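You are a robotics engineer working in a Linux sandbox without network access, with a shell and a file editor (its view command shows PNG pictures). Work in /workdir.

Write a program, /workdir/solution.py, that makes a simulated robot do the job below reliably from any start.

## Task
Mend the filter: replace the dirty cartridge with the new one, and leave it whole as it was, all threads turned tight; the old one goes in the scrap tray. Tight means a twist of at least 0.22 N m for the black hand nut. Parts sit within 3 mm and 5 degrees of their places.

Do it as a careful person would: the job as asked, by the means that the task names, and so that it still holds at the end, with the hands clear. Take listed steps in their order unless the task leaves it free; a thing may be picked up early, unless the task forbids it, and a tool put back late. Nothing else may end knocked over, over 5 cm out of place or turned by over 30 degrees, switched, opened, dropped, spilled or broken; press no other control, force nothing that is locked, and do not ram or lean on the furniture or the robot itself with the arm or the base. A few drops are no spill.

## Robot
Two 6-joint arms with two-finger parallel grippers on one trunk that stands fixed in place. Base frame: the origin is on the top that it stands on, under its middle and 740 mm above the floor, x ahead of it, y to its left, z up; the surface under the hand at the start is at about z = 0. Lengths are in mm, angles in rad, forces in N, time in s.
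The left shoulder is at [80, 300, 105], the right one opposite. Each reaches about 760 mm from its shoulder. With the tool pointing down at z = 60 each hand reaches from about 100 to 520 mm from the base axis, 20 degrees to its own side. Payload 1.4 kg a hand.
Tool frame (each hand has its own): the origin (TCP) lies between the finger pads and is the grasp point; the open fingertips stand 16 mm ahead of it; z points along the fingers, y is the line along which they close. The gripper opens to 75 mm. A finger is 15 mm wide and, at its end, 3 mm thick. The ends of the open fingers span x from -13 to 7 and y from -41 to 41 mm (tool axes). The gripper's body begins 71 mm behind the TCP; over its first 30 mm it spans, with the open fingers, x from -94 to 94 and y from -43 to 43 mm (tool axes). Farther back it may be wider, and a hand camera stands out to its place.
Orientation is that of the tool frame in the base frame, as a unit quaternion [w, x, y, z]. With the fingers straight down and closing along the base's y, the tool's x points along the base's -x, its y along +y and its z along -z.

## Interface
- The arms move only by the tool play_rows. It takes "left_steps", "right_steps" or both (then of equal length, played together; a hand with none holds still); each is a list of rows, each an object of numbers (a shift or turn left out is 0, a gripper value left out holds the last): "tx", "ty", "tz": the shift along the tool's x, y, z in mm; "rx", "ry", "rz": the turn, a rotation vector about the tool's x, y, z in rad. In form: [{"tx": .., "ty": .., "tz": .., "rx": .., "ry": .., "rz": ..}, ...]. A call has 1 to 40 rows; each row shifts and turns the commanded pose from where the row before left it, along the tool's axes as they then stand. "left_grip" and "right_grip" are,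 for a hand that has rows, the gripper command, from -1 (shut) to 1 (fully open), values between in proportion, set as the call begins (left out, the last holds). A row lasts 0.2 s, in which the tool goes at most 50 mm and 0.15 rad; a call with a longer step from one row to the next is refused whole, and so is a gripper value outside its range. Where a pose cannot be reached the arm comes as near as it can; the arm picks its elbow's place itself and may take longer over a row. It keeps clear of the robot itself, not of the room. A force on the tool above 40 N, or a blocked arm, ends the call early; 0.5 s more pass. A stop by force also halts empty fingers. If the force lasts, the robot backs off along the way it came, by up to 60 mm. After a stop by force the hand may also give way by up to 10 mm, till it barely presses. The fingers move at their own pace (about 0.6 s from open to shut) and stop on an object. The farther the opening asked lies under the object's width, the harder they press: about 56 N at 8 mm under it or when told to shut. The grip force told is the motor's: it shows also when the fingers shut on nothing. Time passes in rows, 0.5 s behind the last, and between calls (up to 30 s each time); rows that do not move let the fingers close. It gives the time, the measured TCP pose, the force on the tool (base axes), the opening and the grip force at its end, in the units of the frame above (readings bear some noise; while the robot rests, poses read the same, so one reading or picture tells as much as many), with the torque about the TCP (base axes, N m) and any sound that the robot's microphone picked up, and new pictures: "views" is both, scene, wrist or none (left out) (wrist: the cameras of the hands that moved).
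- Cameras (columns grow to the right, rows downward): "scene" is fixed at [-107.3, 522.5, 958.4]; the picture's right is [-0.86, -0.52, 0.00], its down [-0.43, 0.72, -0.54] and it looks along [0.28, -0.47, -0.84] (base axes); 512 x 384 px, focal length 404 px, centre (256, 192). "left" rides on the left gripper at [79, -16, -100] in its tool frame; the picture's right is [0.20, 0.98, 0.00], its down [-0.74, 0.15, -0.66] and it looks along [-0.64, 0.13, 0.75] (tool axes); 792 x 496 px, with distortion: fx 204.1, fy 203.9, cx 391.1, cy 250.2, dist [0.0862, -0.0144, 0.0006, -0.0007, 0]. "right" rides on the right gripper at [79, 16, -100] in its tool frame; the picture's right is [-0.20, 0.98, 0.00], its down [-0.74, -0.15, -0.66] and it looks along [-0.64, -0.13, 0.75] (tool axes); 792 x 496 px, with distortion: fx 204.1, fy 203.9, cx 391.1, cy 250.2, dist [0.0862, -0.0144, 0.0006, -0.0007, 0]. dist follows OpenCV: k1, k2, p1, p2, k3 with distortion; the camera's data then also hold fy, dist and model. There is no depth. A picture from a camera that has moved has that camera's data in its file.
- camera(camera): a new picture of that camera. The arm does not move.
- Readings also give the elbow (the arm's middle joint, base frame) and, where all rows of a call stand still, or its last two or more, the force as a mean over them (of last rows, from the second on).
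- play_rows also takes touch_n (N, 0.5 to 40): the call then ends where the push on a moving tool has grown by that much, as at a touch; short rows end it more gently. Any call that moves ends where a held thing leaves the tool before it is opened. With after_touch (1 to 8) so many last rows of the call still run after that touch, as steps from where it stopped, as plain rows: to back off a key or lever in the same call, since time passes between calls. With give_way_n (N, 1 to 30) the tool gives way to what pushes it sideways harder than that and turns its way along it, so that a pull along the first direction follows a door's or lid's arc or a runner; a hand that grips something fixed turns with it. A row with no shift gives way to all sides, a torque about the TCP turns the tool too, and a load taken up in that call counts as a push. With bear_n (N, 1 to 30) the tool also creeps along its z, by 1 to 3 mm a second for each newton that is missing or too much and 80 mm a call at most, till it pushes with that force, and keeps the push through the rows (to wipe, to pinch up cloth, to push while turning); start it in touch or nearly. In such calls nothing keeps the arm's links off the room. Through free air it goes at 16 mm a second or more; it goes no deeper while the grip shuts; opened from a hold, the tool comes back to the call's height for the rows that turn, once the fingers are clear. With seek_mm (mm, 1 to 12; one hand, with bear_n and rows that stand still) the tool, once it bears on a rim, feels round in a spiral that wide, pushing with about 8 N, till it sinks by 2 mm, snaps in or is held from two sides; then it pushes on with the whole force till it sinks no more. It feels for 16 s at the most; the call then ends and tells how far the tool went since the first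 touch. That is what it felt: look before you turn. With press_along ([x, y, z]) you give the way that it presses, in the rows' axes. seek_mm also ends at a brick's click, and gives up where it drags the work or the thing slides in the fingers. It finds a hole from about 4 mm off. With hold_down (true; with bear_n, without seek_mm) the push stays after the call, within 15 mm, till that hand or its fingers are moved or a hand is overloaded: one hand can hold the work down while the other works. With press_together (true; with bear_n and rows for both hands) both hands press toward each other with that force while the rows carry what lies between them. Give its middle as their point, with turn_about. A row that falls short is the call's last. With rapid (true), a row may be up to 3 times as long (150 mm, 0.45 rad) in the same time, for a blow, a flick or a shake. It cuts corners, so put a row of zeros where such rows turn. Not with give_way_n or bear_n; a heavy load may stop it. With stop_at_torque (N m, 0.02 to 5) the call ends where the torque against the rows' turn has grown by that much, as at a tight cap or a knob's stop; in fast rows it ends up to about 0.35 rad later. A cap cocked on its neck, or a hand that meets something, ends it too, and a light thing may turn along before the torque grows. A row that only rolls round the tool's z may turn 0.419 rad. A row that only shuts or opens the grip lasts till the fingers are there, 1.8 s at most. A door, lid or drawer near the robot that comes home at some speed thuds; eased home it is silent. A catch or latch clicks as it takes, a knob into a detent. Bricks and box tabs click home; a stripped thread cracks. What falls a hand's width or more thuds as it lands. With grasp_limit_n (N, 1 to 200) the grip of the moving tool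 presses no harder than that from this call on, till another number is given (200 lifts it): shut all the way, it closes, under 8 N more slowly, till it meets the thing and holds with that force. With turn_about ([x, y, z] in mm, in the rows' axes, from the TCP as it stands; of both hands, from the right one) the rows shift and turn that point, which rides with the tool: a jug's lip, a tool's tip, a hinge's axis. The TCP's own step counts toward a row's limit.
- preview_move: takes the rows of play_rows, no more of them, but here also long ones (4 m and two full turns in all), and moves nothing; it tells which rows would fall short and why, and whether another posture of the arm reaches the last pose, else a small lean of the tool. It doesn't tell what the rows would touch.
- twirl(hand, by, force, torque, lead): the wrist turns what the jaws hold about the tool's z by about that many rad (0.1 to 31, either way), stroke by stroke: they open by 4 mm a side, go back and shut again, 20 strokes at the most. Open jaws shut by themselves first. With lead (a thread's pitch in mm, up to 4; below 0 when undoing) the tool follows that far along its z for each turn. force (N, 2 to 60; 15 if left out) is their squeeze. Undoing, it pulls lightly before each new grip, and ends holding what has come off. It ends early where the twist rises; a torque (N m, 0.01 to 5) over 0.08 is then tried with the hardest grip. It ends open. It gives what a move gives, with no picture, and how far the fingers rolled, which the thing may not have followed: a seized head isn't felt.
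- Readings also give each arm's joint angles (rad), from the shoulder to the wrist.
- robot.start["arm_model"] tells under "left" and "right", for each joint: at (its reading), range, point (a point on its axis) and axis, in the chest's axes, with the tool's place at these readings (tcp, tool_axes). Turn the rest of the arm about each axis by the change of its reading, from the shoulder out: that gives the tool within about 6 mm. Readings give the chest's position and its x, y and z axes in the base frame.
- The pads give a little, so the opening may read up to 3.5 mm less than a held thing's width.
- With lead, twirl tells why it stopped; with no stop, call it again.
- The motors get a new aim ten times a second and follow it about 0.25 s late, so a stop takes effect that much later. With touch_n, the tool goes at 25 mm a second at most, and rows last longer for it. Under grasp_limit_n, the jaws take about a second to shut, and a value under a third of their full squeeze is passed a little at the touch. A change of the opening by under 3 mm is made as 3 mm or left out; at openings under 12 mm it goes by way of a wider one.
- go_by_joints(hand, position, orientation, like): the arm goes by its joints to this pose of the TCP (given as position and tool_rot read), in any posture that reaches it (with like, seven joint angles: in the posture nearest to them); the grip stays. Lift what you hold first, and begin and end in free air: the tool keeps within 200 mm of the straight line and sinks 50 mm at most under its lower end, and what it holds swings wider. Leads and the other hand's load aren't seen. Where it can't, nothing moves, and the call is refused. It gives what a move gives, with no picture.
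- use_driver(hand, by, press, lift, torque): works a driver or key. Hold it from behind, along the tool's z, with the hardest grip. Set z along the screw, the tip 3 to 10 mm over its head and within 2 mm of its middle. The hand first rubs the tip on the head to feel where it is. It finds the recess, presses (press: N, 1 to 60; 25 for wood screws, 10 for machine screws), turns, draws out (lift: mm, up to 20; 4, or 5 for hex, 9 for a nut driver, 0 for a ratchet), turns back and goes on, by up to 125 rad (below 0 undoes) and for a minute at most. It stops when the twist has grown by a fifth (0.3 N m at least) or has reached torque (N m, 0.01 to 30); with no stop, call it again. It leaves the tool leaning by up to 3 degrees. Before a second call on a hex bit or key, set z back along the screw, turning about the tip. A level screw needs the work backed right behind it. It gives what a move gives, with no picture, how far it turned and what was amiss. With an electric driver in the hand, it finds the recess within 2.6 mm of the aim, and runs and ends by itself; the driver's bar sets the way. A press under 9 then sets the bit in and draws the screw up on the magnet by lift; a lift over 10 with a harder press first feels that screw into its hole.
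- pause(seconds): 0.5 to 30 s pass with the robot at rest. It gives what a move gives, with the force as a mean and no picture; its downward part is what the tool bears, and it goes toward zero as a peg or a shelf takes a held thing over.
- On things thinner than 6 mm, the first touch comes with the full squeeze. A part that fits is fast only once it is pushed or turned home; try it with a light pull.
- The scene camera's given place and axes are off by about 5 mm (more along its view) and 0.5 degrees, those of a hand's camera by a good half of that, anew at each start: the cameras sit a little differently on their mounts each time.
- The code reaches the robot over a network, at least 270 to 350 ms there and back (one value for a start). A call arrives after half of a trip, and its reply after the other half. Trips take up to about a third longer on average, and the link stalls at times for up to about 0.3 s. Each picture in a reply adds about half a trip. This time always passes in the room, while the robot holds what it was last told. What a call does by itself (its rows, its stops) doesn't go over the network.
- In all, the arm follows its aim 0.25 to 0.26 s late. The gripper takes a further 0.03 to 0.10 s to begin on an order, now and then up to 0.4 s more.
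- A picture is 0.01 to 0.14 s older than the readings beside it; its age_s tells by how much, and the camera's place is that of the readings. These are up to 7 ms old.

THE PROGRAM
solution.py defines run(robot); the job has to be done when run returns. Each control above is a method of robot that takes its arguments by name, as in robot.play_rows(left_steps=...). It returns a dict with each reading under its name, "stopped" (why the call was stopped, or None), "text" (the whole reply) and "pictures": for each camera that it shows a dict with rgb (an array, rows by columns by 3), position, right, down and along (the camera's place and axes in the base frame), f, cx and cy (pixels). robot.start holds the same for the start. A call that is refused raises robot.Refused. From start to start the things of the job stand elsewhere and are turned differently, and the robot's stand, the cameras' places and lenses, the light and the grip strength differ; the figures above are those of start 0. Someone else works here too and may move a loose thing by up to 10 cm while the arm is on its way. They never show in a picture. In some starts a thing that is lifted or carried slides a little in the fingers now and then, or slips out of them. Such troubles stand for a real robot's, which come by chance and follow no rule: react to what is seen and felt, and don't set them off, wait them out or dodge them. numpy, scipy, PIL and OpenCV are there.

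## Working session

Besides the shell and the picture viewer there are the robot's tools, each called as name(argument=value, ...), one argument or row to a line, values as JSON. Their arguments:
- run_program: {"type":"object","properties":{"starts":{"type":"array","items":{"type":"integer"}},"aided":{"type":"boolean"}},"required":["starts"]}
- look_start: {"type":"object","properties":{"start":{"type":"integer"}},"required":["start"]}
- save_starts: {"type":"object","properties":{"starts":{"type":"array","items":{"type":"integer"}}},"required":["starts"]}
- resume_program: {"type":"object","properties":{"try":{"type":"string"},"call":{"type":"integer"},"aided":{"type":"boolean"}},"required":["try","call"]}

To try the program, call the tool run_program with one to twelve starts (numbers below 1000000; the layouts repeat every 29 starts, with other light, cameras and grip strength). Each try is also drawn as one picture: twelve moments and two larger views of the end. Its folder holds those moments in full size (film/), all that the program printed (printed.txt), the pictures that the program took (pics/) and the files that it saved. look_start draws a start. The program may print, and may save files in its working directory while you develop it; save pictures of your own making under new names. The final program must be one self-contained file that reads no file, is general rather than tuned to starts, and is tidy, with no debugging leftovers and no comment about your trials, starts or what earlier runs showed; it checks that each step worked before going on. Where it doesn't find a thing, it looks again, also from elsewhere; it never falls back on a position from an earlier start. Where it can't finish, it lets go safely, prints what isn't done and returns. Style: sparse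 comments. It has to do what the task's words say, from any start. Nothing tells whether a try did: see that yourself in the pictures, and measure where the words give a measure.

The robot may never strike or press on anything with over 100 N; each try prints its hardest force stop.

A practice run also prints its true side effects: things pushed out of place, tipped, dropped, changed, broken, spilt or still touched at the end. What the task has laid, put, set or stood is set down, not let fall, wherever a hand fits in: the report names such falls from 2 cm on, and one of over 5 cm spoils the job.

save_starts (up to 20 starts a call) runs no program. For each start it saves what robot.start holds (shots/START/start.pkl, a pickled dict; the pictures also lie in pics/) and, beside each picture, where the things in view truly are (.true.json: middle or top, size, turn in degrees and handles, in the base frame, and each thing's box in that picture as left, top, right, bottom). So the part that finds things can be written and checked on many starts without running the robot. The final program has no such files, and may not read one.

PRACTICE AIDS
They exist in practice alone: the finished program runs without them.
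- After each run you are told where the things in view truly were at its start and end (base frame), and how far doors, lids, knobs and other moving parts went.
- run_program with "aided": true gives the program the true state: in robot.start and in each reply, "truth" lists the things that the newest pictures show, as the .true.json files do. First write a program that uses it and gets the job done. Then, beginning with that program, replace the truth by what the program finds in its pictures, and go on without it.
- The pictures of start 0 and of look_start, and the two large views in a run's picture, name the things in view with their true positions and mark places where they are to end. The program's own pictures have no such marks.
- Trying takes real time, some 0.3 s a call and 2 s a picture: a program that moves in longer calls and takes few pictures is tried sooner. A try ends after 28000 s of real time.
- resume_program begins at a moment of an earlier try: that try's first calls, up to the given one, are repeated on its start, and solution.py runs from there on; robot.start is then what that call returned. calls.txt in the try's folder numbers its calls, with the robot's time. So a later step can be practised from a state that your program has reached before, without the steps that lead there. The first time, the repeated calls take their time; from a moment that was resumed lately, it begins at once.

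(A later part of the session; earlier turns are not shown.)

```bash
cd /workdir; sed -n 820,1300p dev/sol.py
```

```text
        for arm in self.arms:
            for ending in (self.put_aside, self.put_straight_down):
                try:
                    if arm.held:
                        ending(arm, arm.held)
                except Trouble as trouble:
                    print(f"Setback in letting go: {trouble}")
        if self.busy:
            self.grip(self.busy, OPEN)
            self.park(self.busy)

    # ------------------------------------------------------------ finding things

    def survey(self):
        for arm in self.arms:
            self.move(arm, frame((-40, 0, 30)) @ arm.goal, arm.post(190, 0, 230, rad(25)), grip=OPEN)
        place = self.scan(View(self.robot.start["pictures"]["scene"]), self.base, np.array([230.0, 0, 0]), 220)[1][:3, 3]
        self.suppose(self.base, place)
        for arm in sorted(self.arms, key=lambda arm: -arm.distance(place)):
            self.use(arm)
            self.calibrate(arm)
            for bearing in (0, 0.9 * arm.outward):
                self.travel(arm, arm.post(175, bearing, 200, rad(17)))
                view = self.picture(arm)
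                self.bare |= view.plan(view.wood)
                self.see_tray(view)
                if self.new.pose is None:
                    self.pick_out(arm, view, self.new, arm.foot + polar(200, bearing), 210)
        if self.new.pose is None:
            self.find(self.new)
        if self.tray is None and not any(self.see_tray(view) for _, view, _ in self.lookouts(self.base.place)):
            raise Trouble("the tray was not found")

    def viewpoint(self, arm, place, back, height, turn, tilt):
        heading = arm.bearing(place) + turn
        pose = aim(place * FLAT + polar(-back, heading, height), heading, rad(tilt))
        return arm.within_reach(pose, arm.post(270, arm.bearing(place), height, rad(30)))

    def calibrate(self, arm):
        """Learn the arm's errors from its fingers and from the filter, seen from several sides."""
        for back, turn in ((70, 0), (120, 0), (90, 0.4), (90, -0.4)):
            self.move(arm, self.viewpoint(arm, self.base.place, back, 250, turn, 27))
            view = self.picture(arm)
            self.adjust(arm, view, None, FIXED, (10, 5, 2.5))
            if self.lock_on(arm, view) or self.pick_out(arm, view, self.base, self.base.place * FLAT, 220):
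                break
        else:
            raise Trouble("the filter was not found")
        for viewpoint in ((20, 210, 0.9, 25), (20, 210, -0.9, 25), (40, 200, 0, 40), (10, 200, 0, 20)):
            self.move(arm, self.viewpoint(arm, self.base.place, *viewpoint))
            view = self.picture(arm)
            self.adjust(arm, view, None, FIXED, (5, 2.5))
            if self.sight(arm, self.base, view):
                self.bare |= view.plan(view.wood)

    def lookouts(self, near):
        """Pictures of the table from many sides, the likeliest first: (arm, view, middle of what it shows)."""
        posts = [(arm, radius, bearing) for arm in self.arms for radius in (175, 270) for bearing in (-1.1, -0.4, 0.4, 1.1)]
        for arm, radius, bearing in sorted(posts, key=lambda p: norm(p[0].foot + polar(p[1] + 20, p[2]) - near * FLAT)):
            self.use(arm)
            self.travel(arm, arm.post(radius, bearing, 200, rad(20)))
            yield arm, self.picture(arm), arm.foot + polar(radius + 20, bearing)

    def find(self, thing):
        near, thing.pose = self.base.place if thing.pose is None else thing.place, None
        for arm, view, middle in self.lookouts(near):
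            if self.pick_out(arm, view, thing, middle, 210):
                return
        raise Trouble(f"the {thing.name} was not found")

    # ------------------------------------------------------------ choosing how to stand

    def stance(self, arm, thing, place, tilt):
        """The best heading for holding a thing at place, by room in the joints and round the hand: (merit, heading)."""
        on_rod = norm((place - self.base.place)[:2]) < 20
        posts = self.posts([thing, self.base] if on_rod else [thing])
        sweep = (-1, 0, 1) if on_rod and thing is self.nut else (0,)
        lift = CARRY - place[2] + max(0, thing.grip.slack - 15) if on_rod else 60
        options = []
        for turn in 0.25 * np.arange(-5, 6):
            poses = [thing.grasp(place, arm.bearing(place) + turn + s, tilt) for s in sweep]
            room = arm.room(*poses, *(raised(pose, lift) for pose in poses), arm.midway(poses[0], CARRY + thing.grip.level))
            clear = min(clearance(pose, posts) for pose in poses)
            merit = min(clear, 30) + 5 * min(clear - 10, 0) + 100 * min(room, 0.15) + 3000 * min(room - 0.03, 0) - 6 * abs(turn)
            options.append((merit, arm.bearing(place) + turn))
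        return max(options)

    def choose(self, thing, places):
        """The arm and the lean that suit holding a thing at all the places: (merit, arm, lean)."""
        options = []
        for arm in sorted(self.arms, key=lambda arm: max(map(arm.distance, places))):
            options += [(min(self.stance(arm, thing, place, tilt)[0] for place in places) - 10 * tilt, arm, tilt)
                        for tilt in rad(thing.grip.tilts)]
            best = max(options, key=lambda option: option[0])
            if best[0] > 10:
                break
        return best

    def vacant_spot(self, arm, thing, tilt):
        """Bare table within the arm's easy reach, well away from everything else."""
        bare = cv2.morphologyEx(self.bare.astype(np.uint8), cv2.MORPH_CLOSE, np.ones((3, 3)))
        space = cv2.distanceTransform(bare, cv2.DIST_L2, 5) * CELL
        posts = self.posts([thing])
        spots = []
        for radius, bearing in np.ndindex(5, 31):
            spot = arm.foot + polar(210 + 25 * radius, 0.1 * bearing - 1.5)
            gaps = norm(posts[:, :2] - spot[:2], axis=1) - posts[:, 2] + 40 * (posts[:, 3] < 40)
            free = space[tuple(((spot - GRID[0, 0])[:2] / CELL).astype(int))]
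            swing = abs(wrap(arm.bearing(spot) - arm.bearing(self.base.place)))
            spots.append((2 * min(free, thing.radius + 50) + min(gaps.min(), 130) - 8 * swing - 2 * abs(radius - 2), spot))
        for _, spot in sorted(spots, key=lambda s: -s[0])[:12]:
            merit, heading = self.stance(arm, thing, spot, tilt)
            print("spot", spot.round(), _, merit)  # dbg
            if merit > 20:
                return spot, heading
        raise Trouble("there is no free spot on the table")

    # ------------------------------------------------------------ taking

    def place_of(self, thing):
        return self.base.place + UP * thing.seat if thing in self.base.riders else thing.place

    def take(self, thing, put):
        """Pick a thing up with a grip that suits the way it is to be put, or else for handing it on."""
        mounted = thing in self.base.riders
        ends = [] if put == self.put_aside else [self.tray if put == self.put_in_tray else self.base.place + UP * thing.home]
        self.doubt[30:, 30:] += np.eye(2)
        for _ in range(4):
            place = self.place_of(thing)
            merit, arm, tilt = self.choose(thing, [place, *ends])
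            thing.relayed = merit < -20 and not mounted
            if thing.relayed:
                merit, arm, tilt = self.choose(thing, [place])
            self.use(arm)
            heading = self.stance(arm, thing, place, tilt)[1]
            print("take", thing.name, arm.side, place.round(), "tilt", np.degrees(tilt).round(), "turn", round(heading - arm.bearing(place), 2), "merit", round(merit), "spout", gaussian_filter1d(self.spout, 2, mode="wrap").argmax())  # dbg
            if self.approach(arm, thing, heading, tilt):
                break
        else:
            raise Trouble("it does not stay in one place")
        if mounted and thing is self.nut:
            self.unscrew(arm, heading, tilt)
        else:
            self.squeeze(arm, thing)
            self.hold(arm, thing, self.place_of(thing))
        self.move(arm, raised(arm.goal, 20), pace=5)
        self.check_hold(arm)
        if mounted:
            self.settle(arm, thing.carried(self.base.place + UP * thing.place[2], heading_of(arm.pose)), tries=1)
            self.move(arm, thing.carried(self.base.place + UP * CARRY, heading_of(arm.pose)), pace=9)

    def approach(self, arm, thing, heading, tilt):
        """Bring the open fingers round a thing, looking on the way. False if it turns out to stand elsewhere."""
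        planned = self.place_of(thing).copy()
        top = self.aloft(arm, thing.grasp(planned, heading, tilt))[2, 3] - planned[2] - thing.grip.level
        for lift in (top, 40, 0) if top > 70 else (top, 0):
            goal = raised(thing.grasp(self.place_of(thing), heading, tilt), lift)
            if lift == top:
                self.travel(arm, goal, grip=OPEN)
            elif lift:
                self.move(arm, goal, pace=18)
            elif self.feel(arm, raised(goal, 3), 10) > 6:
                raise Trouble("the fingers met something on the way down")
            else:
                self.settle(arm, goal, tries=1)
            if not self.sight(arm, self.base if thing in self.base.riders else thing):
                raise Trouble("it is not seen where it stood")
            if norm((self.place_of(thing) - goal[:3, 3])[:2]) > (25 if lift else 12):
                return False
        self.settle(arm, thing.grasp(self.place_of(thing), heading, tilt))
        return True

    def squeeze(self, arm, thing, force=None):
        self.grip(arm, 0, grasp_limit_n=force or thing.grip.force)
        if abs(arm.opening - thing.grip.width) > 3:
            self.grip(arm, 0)
        if abs(arm.opening - thing.grip.width) > 4:
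            raise Trouble(f"the fingers closed to {arm.opening:.0f} mm")

    def hold(self, arm, thing, place):
        thing.in_hand = inv(arm.pose) @ frame(place)
        thing.in_hand[1, 3] -= apply(thing.in_hand, UP * thing.grip.level)[1]
        thing.arm, arm.held, thing.pose, thing.taken = arm, thing, frame(place), thing.in_hand
        if thing in self.base.riders:
            self.base.riders.remove(thing)

    # ------------------------------------------------------------ setting down

    def carry(self, arm, thing, place, heading):
        """Take a held thing to place. Past the rod's top it goes by feel, after a look at the hold."""
        def beside(other, heading):
            swing = np.copysign(thing.radius + 30, arm.bearing(other) - arm.bearing(self.base.place))
            return spin(arm.foot, swing / arm.distance(self.base.place)) @ thing.carried(self.base.place + UP * CARRY, heading)

        leaving, arriving = self.near_rod(thing, thing.place), self.near_rod(thing, place)
        if arriving and not leaving:
            self.travel(arm, beside(thing.place, heading))
        if arriving or leaving:
            for _ in range(3):
                self.check_hold(arm)
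                if arriving and not thing.well_held:
                    raise Trouble("it has slid in the fingers")
                if thing.place[2] > CARRY - 6:
                    break
                self.move(arm, self.aloft(arm, arm.goal), pace=9)
            goal = thing.carried(place, heading) if arriving else beside(place, heading_of(arm.pose))
            if self.feel(arm, arm.within_reach(goal, raised(goal, -30)), 8) > 3:
                raise Trouble("it met the rod")
        if not arriving:
            self.travel(arm, thing.carried(place, heading))

    def release(self, arm, thing, place):
        arm.held = None
        thing.stand(place)
        self.grip(arm, OPEN)
        self.move(arm, arm.within_reach(raised(arm.goal, 45), arm.goal), pace=10)

    def set_down(self, arm, thing, spot, heading):
        for height in (30, 20):
            if self.feel(arm, thing.carried(spot + UP * height, heading), 10) > 8:
                raise Trouble("something is in its way")
            if height == 30:
                self.check_hold(arm)
        self.feel(arm, thing.carried(spot - UP * (7 + thing.slide), heading), 5, 3)
        if thing.place[2] > spot[2] + 6:
            raise Trouble("something is under it")
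        self.release(arm, thing, thing.place * FLAT + UP * spot[2])
        if not self.sight(arm, thing):
            raise Trouble("it does not stand where it was put")

    def put_aside(self, arm, thing):
        spot, heading = self.vacant_spot(arm, thing, thing.lean)
        self.carry(arm, thing, spot + UP * 60, heading)
        self.set_down(arm, thing, spot, heading)

    def put_straight_down(self, arm, thing):
        self.feel(arm, raised(arm.goal, -thing.place[2] - 7 - thing.slide), 5)
        self.release(arm, thing, thing.place * FLAT)

    def put_in_tray(self, arm, thing):
        for _ in range(3):
            planned, heading = self.tray, self.stance(arm, thing, self.tray, thing.lean)[1]
            self.carry(arm, thing, planned + UP * 100, heading)
            view = self.picture(arm)
            self.check_hold(arm, view)
            if not self.see_tray(view):
                self.carry(arm, thing, arm.foot + polar(170, arm.bearing(planned), 125), arm.bearing(planned))
                if not self.see_tray(self.picture(arm)):
                    raise Trouble("the tray is not seen")
            elif norm(self.tray - planned) < 30:
                self.move(arm, thing.carried(self.tray + UP * 50, heading), pace=12)
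                return self.set_down(arm, thing, self.tray, heading)
        raise Trouble("the tray does not stay in one place")

    def line_up(self, arm, thing, heading, levels):
        """Lower a held part over the rod by stages, looking and correcting at each."""
        def over(level):
            return thing.carried(self.base.place + UP * level, heading)

        self.doubt[30:, 30:] += np.eye(2)
        for level in levels:
            if level == CARRY:
                self.carry(arm, thing, self.base.place + UP * level, heading)
            elif self.feel(arm, over(level), 8) > 4 and thing.place[2] > self.base.place[2] + level + 3:
                raise Trouble("it caught on the way down")
            for _ in range(3):
                view = self.picture(arm)
                if not (self.check_hold(arm, view) and self.sight(arm, self.base, view)):
                    raise Trouble("it is not seen over the filter")
                off = gap(arm.pose, over(level))
                self.settle(arm, over(level), 1.0, 0.4)
                if off < 8:
                    break
        return over

    def put_on_base(self, arm, thing):
        heading = self.stance(arm, thing, self.base.place + UP * thing.home, thing.lean)[1]
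        levels = (CARRY, 68, 43) if thing is self.housing else (CARRY, 55)
        for _ in range(4):
            over = self.line_up(arm, thing, heading, levels)
            self.feel(arm, over(thing.home - 5), 6, 2)
            if thing.place[2] < self.base.place[2] + thing.home + 4:
                break
            levels = levels[-1:]
        else:
            raise Trouble("it does not go home")
        self.release(arm, thing, thing.place)
        self.mount(thing, thing.home)
        level = self.level_on_rod(arm, thing, thing.home + 1)
        if level is None or level > thing.home + 3.5:
            thing.seat = level or thing.home
            raise Trouble("it does not sit on its seat")

    # ------------------------------------------------------------ the nut

    def on_thread(self, heading, tilt):
        return self.nut.grasp(self.base.place + UP * self.nut.seat, heading, tilt)

    def stroke(self, arm, tilt, end, rate, lead=PITCH, pull=0, **options):
        """Turn the hand about the rod to the heading end, following the thread. Returns whether it was stopped."""
        start = end + wrap(heading_of(arm.goal) - end)
        angles = np.linspace(start, end, int(abs(end - start) / rate) + 2)[1:]
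        poses = [raised(self.on_thread(a, tilt), (a - start) * lead / (2 * np.pi)) for a in angles]
        stopped = self.play(arm, poses + [raised(poses[-1], pull)] * (3 if pull else 0), **options)
        self.nut.seat += wrap(heading_of(arm.pose) - start) * lead / (2 * np.pi)
        return stopped

    def regrip(self, arm, tilt, heading, look, force=None):
        """Let go of the nut, swing back and take it again. Returns the moment that the free hand reads."""
        self.grip(arm, 47)
        self.stroke(arm, tilt, heading, 0.13, lead=0)
        if look:
            level = self.level_on_rod(arm, self.nut, self.nut.seat)
            print("nut level", self.nut.seat, level)  # dbg
            if level is not None:
                self.nut.seat += np.clip(level - self.nut.seat, -1.5, 1.5) / 2
        self.settle(arm, self.on_thread(heading, tilt), 1.5, 1, 1)
        self.squeeze(arm, self.nut, force)

    def comes_away(self, arm):
        """After a light pull: whether the nut went up with the hand."""
        return arm.pose[2, 3] - self.on_thread(0, 0)[2, 3] > 3

    def unscrew(self, arm, heading, tilt):
        for count in range(45):
            self.regrip(arm, tilt, heading - 1, look=count % 5 == 4, force=None if count else 45)
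            if self.stroke(arm, tilt, heading + 1, 0.12, pull=4.5):
                raise Trouble("it does not turn")
            if self.comes_away(arm):
                self.hold(arm, self.nut, self.base.place + UP * (arm.pose[2, 3] - self.base.place[2] - self.nut.grip.level))
                return
        raise Trouble("it does not come off")

    def start_thread(self, arm, heading):
        """Set the held nut on the rod's end and turn it till the thread holds it."""
        nut, levels = self.nut, (CARRY, ROD_TOP + 5)
        for _ in range(5):
            over = self.line_up(arm, nut, heading + 1, levels)
            self.feel(arm, over(ROD_TOP - 3), 4, 1)
            level = ROD_TOP - 2
            turns = [spin(self.base.place, -a) @ over(level - a * PITCH / (2 * np.pi)) for a in np.linspace(0, 2, 21)]
            self.play(arm, turns)
            low = nut.place[2]
            self.play(arm, [raised(turns[-1], low - self.base.place[2] - level + 5)] * 3)
            print("thread", low, nut.place[2] - low)  # dbg
            if nut.place[2] < low + 2.6:
                self.play(arm, [raised(turns[-1], 1.5)] * 2)
                return self.mount(nut, ROD_TOP - 0.5)
            self.move(arm, raised(arm.goal, 3), pace=3)
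            levels = levels[-1:]
        raise Trouble("its thread does not catch")

    def screw_on(self, arm, nut):
        tilt = np.clip(nut.lean, *rad([15, 28]))
        heading = self.stance(arm, nut, self.base.place + UP * ROD_TOP, tilt)[1]
        self.start_thread(arm, heading)
        for count in range(45):
            self.regrip(arm, tilt, heading + 1, look=count % 5 == 0)
            stopped = self.stroke(arm, tilt, heading - 1, 0.1, stop_at_torque=0.15)
            if (stopped or nut.seat < nut.home - 0.5) and self.tighten(arm, tilt, heading):
                break
        else:
            raise Trouble("it does not get tight")
        self.grip(arm, OPEN)
        self.move(arm, raised(arm.goal, 25), pace=10)
        level = self.level_on_rod(arm, nut, nut.home)
        print("final level", level)  # dbg
        if level is None or level > nut.home + 2.5:
            raise Trouble("it is not down on the housing")

    def tighten(self, arm, tilt, heading):
        """Turn on by small steps till the twist is there. False if the nut still runs."""
        self.grip(arm, 47)
        self.stroke(arm, tilt, heading + 0.8, 0.13, lead=0)
        self.stroke(arm, tilt, heading + 0.5, 0.1, lead=0)
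        friction = np.clip(arm.moment[2], 0.02, 0.15)
        self.squeeze(arm, self.nut, 45)
        twists = [0]
        for angle in heading + np.arange(0.45, -0.8, -0.05):
            self.play(arm, [self.on_thread(angle, tilt)] * 3)
            twists.append(arm.moment[2] - friction)
            if min(twists[-2:]) > TWIST:
                print(f"The nut is tight at about {twists[-1]:.2f} N m")
                return True
            if len(twists) > 8 and max(twists[-3:]) < 0.12:
                break
        return False


def run(robot):
    job = Job(robot)
    try:
        job.mend()
    except Trouble as trouble:
        print(f"Gave up, as {trouble}. Not done: {', '.join(name for *_, name in job.steps)}.")
    else:
        print("The filter is mended.")
    try:
        job.withdraw()
    except Trouble as trouble:
        print(f"The hands may not be clear, as {trouble}.")
```

```bash
cd /workdir; cat dev/wrap.py; cat dev/mock.py; cat dev/harness.py
```

```text
import numpy as np, cv2, os, pickle, glob, time, traceback, sys
import sol
from sol import *
from harness import Rec,getlog,End,unpack
TN={'filter':'clear filter housing','housing':'clear filter housing','nut':'black hand nut','new cartridge':'cartridge','dirty cartridge':'dirty cartridge'}
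Base=sol.Job
class Job(Base):
    out='dbg'
    def call(s,arm,rows,**a):
        r=super().call(arm,rows,**a)
        if 'views' not in a:
            P=arm.pose; o={k.replace(arm.side+'_',''):round(v,2) for k,v in a.items()}
            print(s.robot.n,'t%.0f'%r['time'],arm.side[0],len(rows),o or '','p',P[:3,3].round(1),'h%.2f'%wrap(heading_of(P)-arm.bearing(P[:3,3])),'F',arm.force,'M',arm.moment,'w',arm.opening,r[arm.side+'_grip_force'],(r['stopped'] or '')[:110],*[l for l in r['text'].split('\n') if not l.startswith(('left','right','time','chest','stopped in'))])
        return r
    def debug(s,view,thing,targets,miss,match,surprise,pose):
        name=thing.name if thing else 'fingers'
        t=s.robot.truths.get(TN.get(name))
        print(s.robot.n,'  see',name,'n',len(miss),'match %.2f med %.2f surprise %.0f'%(match,np.median(abs(miss)),surprise),'at',pose[:3,3].round(1),'tilt',np.degrees(pose[:2,2]).round(1),*(['truth',t['centre'],t['foot_top_z'][0],t['tilt']] if t and thing else []),'FAIL' if match<.55 or surprise>60 else '')
        os.makedirs(s.out,exist_ok=True)
        c=np.clip((targets.min(0)+targets.max(0))/2,(130,130),(662,366)).astype(int)-130
        im=view.picture['rgb'][c[1]:c[1]+260,c[0]:c[0]+260]
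        im=cv2.resize((255*(im/255.)**.7).astype(np.uint8),None,fx=2,fy=2,interpolation=cv2.INTER_CUBIC)
        for u,m in zip(targets,miss): cv2.circle(im,tuple(((u-c+.5)*2).astype(int).tolist()),1,(0,255,0) if abs(m)<.9 else (255,0,0),-1)
        im=np.ascontiguousarray(im[::-1,::-1]); cv2.putText(im,'%d %s %.2f'%(s.robot.n,name,match),(5,20),0,.7,(255,0,255),2)
        cv2.imwrite('%s/%03d_%s.jpg'%(s.out,s.robot.n,name.replace(' ','_')),im[...,::-1])
    def mark(s):
        print('==== STEP',s.steps[0][2],'call',s.robot.n)
        if s.robot.robot is None: return
        r=s.robot; s.robot=None
        pickle.dump((s,r.n,r.truths),open(f'ck_{6-len(s.steps)}.pkl','wb')); s.robot=r
sol.Job=Job
def run(robot):
    sol.run(Rec(robot))
def resume(robot,run,k):
    s,n,t=pickle.load(open(glob.glob(f'/workdir/runs/{run}*/ck_{k}.pkl')[0],'rb'))
    s.robot=Rec(robot); s.robot.n=n; s.robot.truths=t; s.survey=lambda:None
    del s.survey; Job.survey=lambda s:None
    sol.Job=lambda r:s
    sol.run(robot)
if __name__=='__main__':
    Job.out='/tmp/dbg'
    try: sol.run(Rec(None,getlog(sys.argv[1])))
    except End: print('END OF LOG')
import sys,json,pickle,glob,time,io,contextlib
import sol
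from sol import *
np.set_printoptions(precision=2,suppress=True,linewidth=170)
class R:
    Refused=KeyError
class M(sol.Job):
    def mark(s): pass
    def debug(s,*a): pass
    def setup(s,T):
        s.base.stand(np.array([900,0,0.])); s.T=T; s.rows=0; s.calls=0; s.pics=0; s.minroom=9; s.mingap=(99,); s.turned=0
    def call(s,arm,rows,**o):
        s.calls+=1; s.rows+=len(rows); P=arm.ordered
        for r in rows:
            v=np.array([r.get(k,0) for k in ("tx","ty","tz","rx","ry","rz")],float)
            assert norm(v[:3])<=50 and norm(v[3:])<=.15,v
            P=P@frame(v[:3],v[3:]); arm.joints,room=arm.solve(P,arm.joints); s.minroom=min(s.minroom,arm.room(P))
            g=clearance(P,s.posts([t for t in s.things if t.pose is not None and norm((t.place-P[:3,3])[:2])<30]))
            s.mingap=min(s.mingap,(round(g),s.steps[0][2] if s.steps else 'end',tuple(P[:3,3].round())))
        arm.reading=P
        g=o.get(arm.side+'_grip')
        if g is not None: arm.opening=s.steps[0][0].grip.width if g==-1 else (g+1)*OPEN/2
        if arm.held: arm.held.pose=arm.pose@arm.held.in_hand
        arm.moment=np.array([0,0,.5 if arm.opening<40 else 0])
        return dict(stopped=None)
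    def picture(s,arm):
        s.pics+=1
        class V:
            wood=None
            def plan(v,m):
                b=(GRID[...,0]>-60)&(GRID[...,1]>-600)
                l=s.T['leaflet']; a=rad(l['yaw']); d=GRID[...,:2]-l['centre'][:2]
                b&=~((abs(d@[np.cos(a),np.sin(a)])<210)&(d@[-np.sin(a),np.cos(a)]>-97))
                b&=(abs(GRID[...,:2]-s.T['scrap tray']['centre'][:2])>(70,85)).any(-1)
                return b
        return V()
    def adjust(s,*a): return True
    def lock_on(s,*a):
        s.base.stand(np.array([*s.T['black hand nut']['centre'][:2],0.])); s.spout[int(s.T['water filter base']['yaw']+146)%360]=1; return True
    def scan(s,*a): return 1,frame([*s.T['black hand nut']['centre'][:2],0.])
    def check_hold(s,*a): s.pics+=1; return True
    def pick_out(s,arm,view,thing,*a):
        thing.stand(np.array([*s.T['cartridge']['centre'][:2],0.])); return True
    def sight(s,*a): return True
    def see_tray(s,v): s.tray=np.array([*s.T['scrap tray']['centre'][:2],4.]); return True
    def level_on_rod(s,arm,t,g): s.pics+=1; return g
    def comes_away(s,arm): return s.nut.seat>152
    def start_thread(s,arm,h):
        try: return sol.Job.start_thread(s,arm,h)
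        except Trouble as e:
            if 'catch' not in str(e): raise
        s.mount(s.nut,151.5)
for k in map(int,sys.argv[1:]):
    st=pickle.load(open(f'/workdir/shots/{k}/start.pkl','rb'))
    T={t['name']:t for t in json.load(open(glob.glob(f'/workdir/shots/{k}/pics/*scene*.true.json')[0]))['things']}
    if 'scrap tray' not in T: continue
    r=R(); r.start=st; m=M(r); m.setup(T); t0=time.time()
    f=io.StringIO()
    with contextlib.redirect_stdout(f):
        try: m.mend(); m.withdraw()
        except Trouble as e: print('GAVE UP',e)
    print('##',k,'calls',m.calls,'rows',m.rows,'pics',m.pics,'room %.2f'%m.minroom,'gap',m.mingap[0],m.mingap[1],np.array(m.mingap[2]),'%.0fs'%(time.time()-t0))
    for l in f.getvalue().split('\n'):
        if l.startswith(('take','Set','GAVE','spot')): print('   ',l)
import pickle, cv2, numpy as np, glob, traceback
np.set_printoptions(precision=2,suppress=True,linewidth=170)
def pack(r):
    r=dict(r); r['pictures']={c:{**p,'rgb':cv2.imencode('.png',p['rgb'])[1]} for c,p in (r.get('pictures') or {}).items()}; return r
def unpack(r):
    r=dict(r); r['pictures']={c:{**p,'rgb':cv2.imdecode(p['rgb'],1)} for c,p in r['pictures'].items()}; return r
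def getlog(run):
    out=[]
    with open(sorted(glob.glob(f'/workdir/runs/{run}*/log.pk'),key=len)[0],'rb') as f:
        while True:
            try: out.append(pickle.load(f))
            except EOFError: return out
class End(BaseException): pass
class Rec:
    """logs calls; with `old` (a log) the first calls are answered from it"""
    def __init__(s,robot,old=None,upto=None):
        s.robot=robot; s.old=old[:None if upto is None else upto+1] if old else None; s.n=0
        s.start=unpack(old[0][2]) if old else robot.start
        s.Refused=robot.Refused if robot else type('Refused',(Exception,),{})
        s.f=open('log.pk','wb') if robot else None
        s.last=s.start; s.truths={}; s.put('start',{},s.start)
    def put(s,name,k,r):
        s.last=r
        for t in r.get('truth') or []: s.truths[t['name']]=t
        if s.f: pickle.dump((name,k,pack(r)),s.f); s.f.flush()
    def __getattr__(s,name):
        def call(**k):
            s.n+=1
            if s.old and s.n<len(s.old):
                if s.old[s.n][0]!=name: print('REPLAY MISMATCH',s.n,name,s.old[s.n][0]); raise End
                r=unpack(s.old[s.n][2]); k=s.old[s.n][1]
            elif s.robot is None: raise End
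            else: r=getattr(s.robot,name)(**k)
            s.put(name,k,r); return r
        return call
def save(b,name):
    r=b.robot; b.robot=None
    pickle.dump((b,r.n,r.truths),open(f'ck_{name}.pkl','wb')); b.robot=r
    print('CHECKPOINT',name,'after call',r.n)
def restore(robot,run,name):
    b,n,t=pickle.load(open(glob.glob(f'/workdir/runs/{run}*/ck_{name}.pkl')[0],'rb'))
    b.robot=Rec(robot); b.robot.n=n; b.robot.truths=t
    for k,a in enumerate(b.arms): a.errors=b.state[15*k:15*k+15]
    return b
```

```bash
cd /workdir; ls runs; ls runs/016_start8 | head -30; cat dev/th.py; cat /tmp/dump.py; cat dev/mont.py; cat dev/pics.py; ls /tmp/*.pkl; grep -n "Setback\|Gave\|STEP\|^take\|mended" runs/016_start*/printed.txt | cut -c1-200
```

```text
003_start0
004_start0
004_start10
004_start17
004_start5
005_start0
006_start0
007_start0
008_start0
009_start0
010_start0
011_start0
012_start0
013_start0
014_start4
015_start1
015_start10
015_start4
015_start6
016_start13
016_start15
016_start19
016_start24
016_start6
016_start8
calls.txt
ck_0.pkl
ck_1.pkl
ck_2.pkl
ck_3.pkl
dbg
film
film.png
log.pk
pics
printed.txt
solution.py
import wrap,pickle,sys,time
from wrap import *
run=sys.argv[1]; L=getlog(run); D=pickle.load(open(f'/tmp/hold_{run}.pkl','rb')); Job.out='/workdir/runs/tmp/dbg'
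for n,d in D.items():
    r=Rec(None,L); r.n=n-1; j=Job(r); j.state,j.doubt=d['state'],d['doubt']
    T={t.name:t for t in j.things}
    for k,a in enumerate(j.arms): a.errors=j.state[15*k:15*k+15]
    for t in j.things: t.pose=d['poses'][t.name]
    j.base.riders=[T[k] for k,_ in d['riders']]
    arm=[a for a in j.arms if a.side==d['side']][0]; t=T[d['name']]; t.arm=arm; arm.held=t; t.taken=t.in_hand=d['in_hand']
    t0=time.time(); print(j.check_hold(arm),'slide %.1f'%t.slide,'%.1fs'%(time.time()-t0))
import sys; sys.path.insert(0,'/workdir/dev')
import sol_015; sys.modules['sol']=sol_015
import wrap,pickle,io,contextlib,numpy as np
from harness import *
out={}
J=wrap.Job; J.out='/tmp/dbg'
old=J.check_hold
def ch(s,arm):
    out[s.robot.n+1]=dict(state=s.state.copy(),doubt=s.doubt.copy(),side=arm.side,name=arm.held.name,in_hand=arm.held.in_hand.copy(),poses={t.name:t.pose for t in s.things},riders=[(t.name,t.seat) for t in s.base.riders])
    return old(s,arm)
J.check_hold=ch
with contextlib.redirect_stdout(io.StringIO()):
    try: sol_015.run(Rec(None,getlog(sys.argv[1])))
    except End: pass
pickle.dump(out,open(f'/tmp/hold_{sys.argv[1]}.pkl','wb')); print(list(out))
import sys,glob,cv2,numpy as np
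run=sys.argv[1]; n=int(sys.argv[2]); fs=[]
for a in sys.argv[3:]:
    fs+=sorted(glob.glob(f'/workdir/runs/{run}*/dbg/{int(a):03d}_*')) if a.isdigit() else sorted(glob.glob(f'/workdir/runs/{run}*/dbg/*{a}*'))
ims=[cv2.resize(cv2.imread(f),(1800//n if n>3 else 520,)*2) for f in fs]
ims+=[np.zeros_like(ims[0])]*(-len(ims)%n)
cv2.imwrite('/tmp/z.png',np.vstack([np.hstack(ims[i:i+n]) for i in range(0,len(ims),n)]))
import sys,cv2,numpy as np
from harness import *
n=int(sys.argv[1]); ims=[]
for a in sys.argv[2:]:
    run,ks=a.split(':'); L=getlog(run+'/'*0)
    for k in ks.split(','):
        for c,p in unpack(L[int(k)][2])['pictures'].items():
            im=np.ascontiguousarray(p['rgb'][::-1,::-1]); im=cv2.resize(im,(1800//max(n,2),1800//max(n,2)*496//792),interpolation=cv2.INTER_CUBIC)
            cv2.putText(im,run[4:]+' '+k,(5,20),0,.7,(255,0,255),2); ims.append(im)
ims+=[np.zeros_like(ims[0])]*(-len(ims)%n)
cv2.imwrite('/tmp/z.png',np.vstack([np.hstack(ims[i:i+n]) for i in range(0,len(ims),n)])[...,::-1])
/tmp/big.pkl
/tmp/geo.pkl
/tmp/hold_015_start6.pkl
runs/016_start13/printed.txt:42:==== STEP take off the nut call 31
runs/016_start13/printed.txt:43:take nut left [155.  45. 144.] tilt 22.0 turn 0.0 merit 41 spout 64
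runs/016_start13/printed.txt:157:==== STEP take off the housing call 134
runs/016_start13/printed.txt:158:take housing left [151.  41.  30.] tilt 35.0 turn 0.0 merit 39 spout 64
runs/016_start13/printed.txt:188:==== STEP put the dirty cartridge in the tray call 159
runs/016_start13/printed.txt:189:take dirty cartridge left [151.  40.  30.] tilt 25.0 turn 0.0 merit 38 spout 64
runs/016_start13/printed.txt:212:Setback with the dirty cartridge: the tray is not seen
runs/016_start13/printed.txt:218:Setback with the dirty cartridge: the tray is not seen
runs/016_start13/printed.txt:236:==== STEP fit the new cartridge call 198
runs/016_start13/printed.txt:238:take new cartridge right [ 215. -190.   -4.] tilt 30.0 turn -0.5 merit 37 spout 64
runs/016_start13/printed.txt:274:==== STEP put the housing back call 227
runs/016_start13/printed.txt:276:take housing left [ 77. 559.   4.] tilt 35.0 turn 0.0 merit 39 spout 64
runs/016_start13/printed.txt:319:==== STEP tighten the nut call 261
runs/016_start13/printed.txt:320:take nut left [364. 237.  -2.] tilt 18.0 turn 0.0 merit 40 spout 64
runs/016_start13/printed.txt:458:The filter is mended.
runs/016_start15/printed.txt:42:==== STEP take off the nut call 31
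runs/016_start15/printed.txt:43:take nut left [131.  53. 144.] tilt 22.0 turn 0.0 merit 41 spout 49
runs/016_start15/printed.txt:156:==== STEP take off the housing call 133
runs/016_start15/printed.txt:157:take housing left [128.  50.  30.] tilt 35.0 turn 0.0 merit 39 spout 49
runs/016_start15/printed.txt:186:==== STEP put the dirty cartridge in the tray call 157
runs/016_start15/printed.txt:187:take dirty cartridge left [128.  50.  30.] tilt 30.0 turn 0.0 merit 40 spout 50
runs/016_start15/printed.txt:222:==== STEP fit the new cartridge call 186
runs/016_start15/printed.txt:224:take new cartridge right [ 185. -140.   -2.] tilt 30.0 turn -0.25 merit 38 spout 50
runs/016_start15/printed.txt:257:==== STEP put the housing back call 212
runs/016_start15/printed.txt:259:take housing left [ 79. 559.   1.] tilt 35.0 turn 0.0 merit 39 spout 50
runs/016_start15/printed.txt:275:Setback with the housing: it has slid in the fingers
runs/016_start15/printed.txt:291:take housing left [ 78. 560.   1.] tilt 35.0 turn 0.0 merit 39 spout 50
runs/016_start15/printed.txt:339:==== STEP tighten the nut call 276
runs/016_start15/printed.txt:340:take nut left [364. 239.  -2.] tilt 22.0 turn 0.0 merit 41 spout 50
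runs/016_start15/printed.txt:439:Setback with the nut: its thread does not catch
runs/016_start15/printed.txt:448:Setback with the nut: the nut left the fingers
runs/016_start15/printed.txt:454:take nut left [363. 241.  -0.] tilt 22.0 turn 0.0 merit 41 spout 51
runs/016_start15/printed.txt:558:Setback with the nut: its thread does not catch
runs/016_start15/printed.txt:576:take nut left [364. 238.  -2.] tilt 22.0 turn 0.0 merit 41 spout 51
runs/016_start15/printed.txt:670:Setback with the nut: its thread does not catch
runs/016_start15/printed.txt:688:take nut left [365. 237.  -2.] tilt 22.0 turn 0.0 merit 41 spout 51
runs/016_start15/printed.txt:789:Setback with the nut: its thread does not catch
runs/016_start15/printed.txt:807:Gave up, as there were too many setbacks with the nut. Not done: tighten the nut.
runs/016_start19/printed.txt:41:==== STEP take off the nut call 31
runs/016_start19/printed.txt:42:take nut left [188.  51. 144.] tilt 26.0 turn 0.0 merit 40 spout 44
runs/016_start19/printed.txt:158:==== STEP take off the housing call 136
runs/016_start19/printed.txt:159:take housing left [185.  48.  30.] tilt 35.0 turn 0.0 merit 39 spout 44
runs/016_start19/printed.txt:189:==== STEP put the dirty cartridge in the tray call 161
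runs/016_start19/printed.txt:190:take dirty cartridge left [184.  47.  30.] tilt 30.0 turn 0.0 merit 38 spout 44
runs/016_start19/printed.txt:226:==== STEP fit the new cartridge call 191
runs/016_start19/printed.txt:228:take new cartridge right [ 206. -435.    0.] tilt 30.0 turn -0.25 merit 38 spout 45
runs/016_start19/printed.txt:265:==== STEP put the housing back call 221
runs/016_start19/printed.txt:267:take housing left [ 80. 584.   3.] tilt 35.0 turn 0.0 merit 39 spout 45
runs/016_start19/printed.txt:311:==== STEP tighten the nut call 255
runs/016_start19/printed.txt:312:take nut left [178. 534.   1.] tilt 26.0 turn 0.0 merit 39 spout 45
runs/016_start19/printed.txt:352:Setback with the nut: a move was refused: row 1 steps farther than a row can; nothing moved
runs/016_start19/printed.txt:355:take nut left [184.  47. 152.] tilt 26.0 turn 0.0 merit 39 spout 45
runs/016_start19/printed.txt:505:The filter is mended.
runs/016_start24/printed.txt:43:==== STEP take off the nut call 31
runs/016_start24/printed.txt:44:take nut right [156. -30. 144.] tilt 22.0 turn 0.0 merit 41 spout 2
runs/016_start24/printed.txt:159:==== STEP take off the housing call 135
runs/016_start24/printed.txt:160:take housing right [160. -30.  30.] tilt 35.0 turn 0.0 merit 39 spout 2
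runs/016_start24/printed.txt:189:==== STEP put the dirty cartridge in the tray call 159
runs/016_start24/printed.txt:191:take dirty cartridge left [161. -30.  30.] tilt 25.0 turn 0.0 merit 37 spout 2
runs/016_start24/printed.txt:226:==== STEP fit the new cartridge call 189
runs/016_start24/printed.txt:228:take new cartridge right [ 293. -232.   -3.] tilt 30.0 turn 0.0 merit 40 spout 2
runs/016_start24/printed.txt:263:==== STEP put the housing back call 217
runs/016_start24/printed.txt:264:take housing right [ 219. -505.   -0.] tilt 35.0 turn 0.0 merit 39 spout 2
runs/016_start24/printed.txt:287:Setback with the housing: it is not seen over the filter
runs/016_start24/printed.txt:298:Setback with the housing: it is not seen over the filter
runs/016_start24/printed.txt:309:Setback with the housing: it is not seen over the filter
runs/016_start24/printed.txt:320:Setback with the housing: it is not seen over the filter
runs/016_start24/printed.txt:331:Setback with the housing: it is not seen over the filter
runs/016_start24/printed.txt:342:Setback with the housing: it is not seen over the filter
runs/016_start24/printed.txt:353:Setback with the housing: it is not seen over the filter
runs/016_start24/printed.txt:364:Setback with the housing: it is not seen over the filter
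runs/016_start24/printed.txt:366:Gave up, as there were too many setbacks with the housing. Not done: put the housing back, tighten the nut.
runs/016_start6/printed.txt:44:==== STEP take off the nut call 31
runs/016_start6/printed.txt:45:take nut right [193. -65. 144.] tilt 22.0 turn 0.0 merit 41 spout 86
runs/016_start6/printed.txt:164:==== STEP take off the housing call 139
runs/016_start6/printed.txt:165:take housing right [196. -66.  30.] tilt 35.0 turn 0.0 merit 39 spout 87
runs/016_start6/printed.txt:195:==== STEP put the dirty cartridge in the tray call 164
runs/016_start6/printed.txt:197:take dirty cartridge left [197. -65.  30.] tilt 30.0 turn 0.25 merit 37 spout 86
runs/016_start6/printed.txt:219:Setback with the dirty cartridge: the tray is not seen
runs/016_start6/printed.txt:225:Setback with the dirty cartridge: the tray is not seen
runs/016_start6/printed.txt:231:Setback with the dirty cartridge: the tray is not seen
runs/016_start6/printed.txt:237:Setback with the dirty cartridge: the tray is not seen
runs/016_start6/printed.txt:243:Setback with the dirty cartridge: the tray is not seen
runs/016_start6/printed.txt:249:Setback with the dirty cartridge: the tray is not seen
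runs/016_start6/printed.txt:255:Setback with the dirty cartridge: the tray is not seen
runs/016_start6/printed.txt:261:Setback with the dirty cartridge: the tray is not seen
runs/016_start6/printed.txt:263:Gave up, as there were too many setbacks with the dirty cartridge. Not done: put the dirty cartridge in the tray, fit the new cartridge, put the housing back, tighten t
runs/016_start6/printed.txt:267:Setback in letting go: the dirty cartridge left the fingers
runs/016_start8/printed.txt:42:==== STEP take off the nut call 31
runs/016_start8/printed.txt:43:take nut left [246.   8. 144.] tilt 26.0 turn 0.0 merit 40 spout 127
runs/016_start8/printed.txt:164:==== STEP take off the housing call 139
runs/016_start8/printed.txt:165:take housing left [244.   3.  30.] tilt 35.0 turn 0.0 merit 39 spout 127
runs/016_start8/printed.txt:179:Setback with the housing: the housing left the fingers
runs/016_start8/printed.txt:184:take housing left [245.   2.  31.] tilt 35.0 turn 0.0 merit 39 spout 127
runs/016_start8/printed.txt:215:==== STEP put the dirty cartridge in the tray call 180
runs/016_start8/printed.txt:216:take dirty cartridge left [243.   1.  29.] tilt 40.0 turn 0.75 merit 33 spout 127
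runs/016_start8/printed.txt:258:==== STEP fit the new cartridge call 215
runs/016_start8/printed.txt:260:take new cartridge right [ 275. -339.   -1.] tilt 30.0 turn 0.25 merit 38 spout 127
runs/016_start8/printed.txt:275:Setback with the new cartridge: the new cartridge left the fingers
runs/016_start8/printed.txt:315:Gave up, as the new cartridge was not found. Not done: fit the new cartridge, put the housing back, tighten the nut.
```

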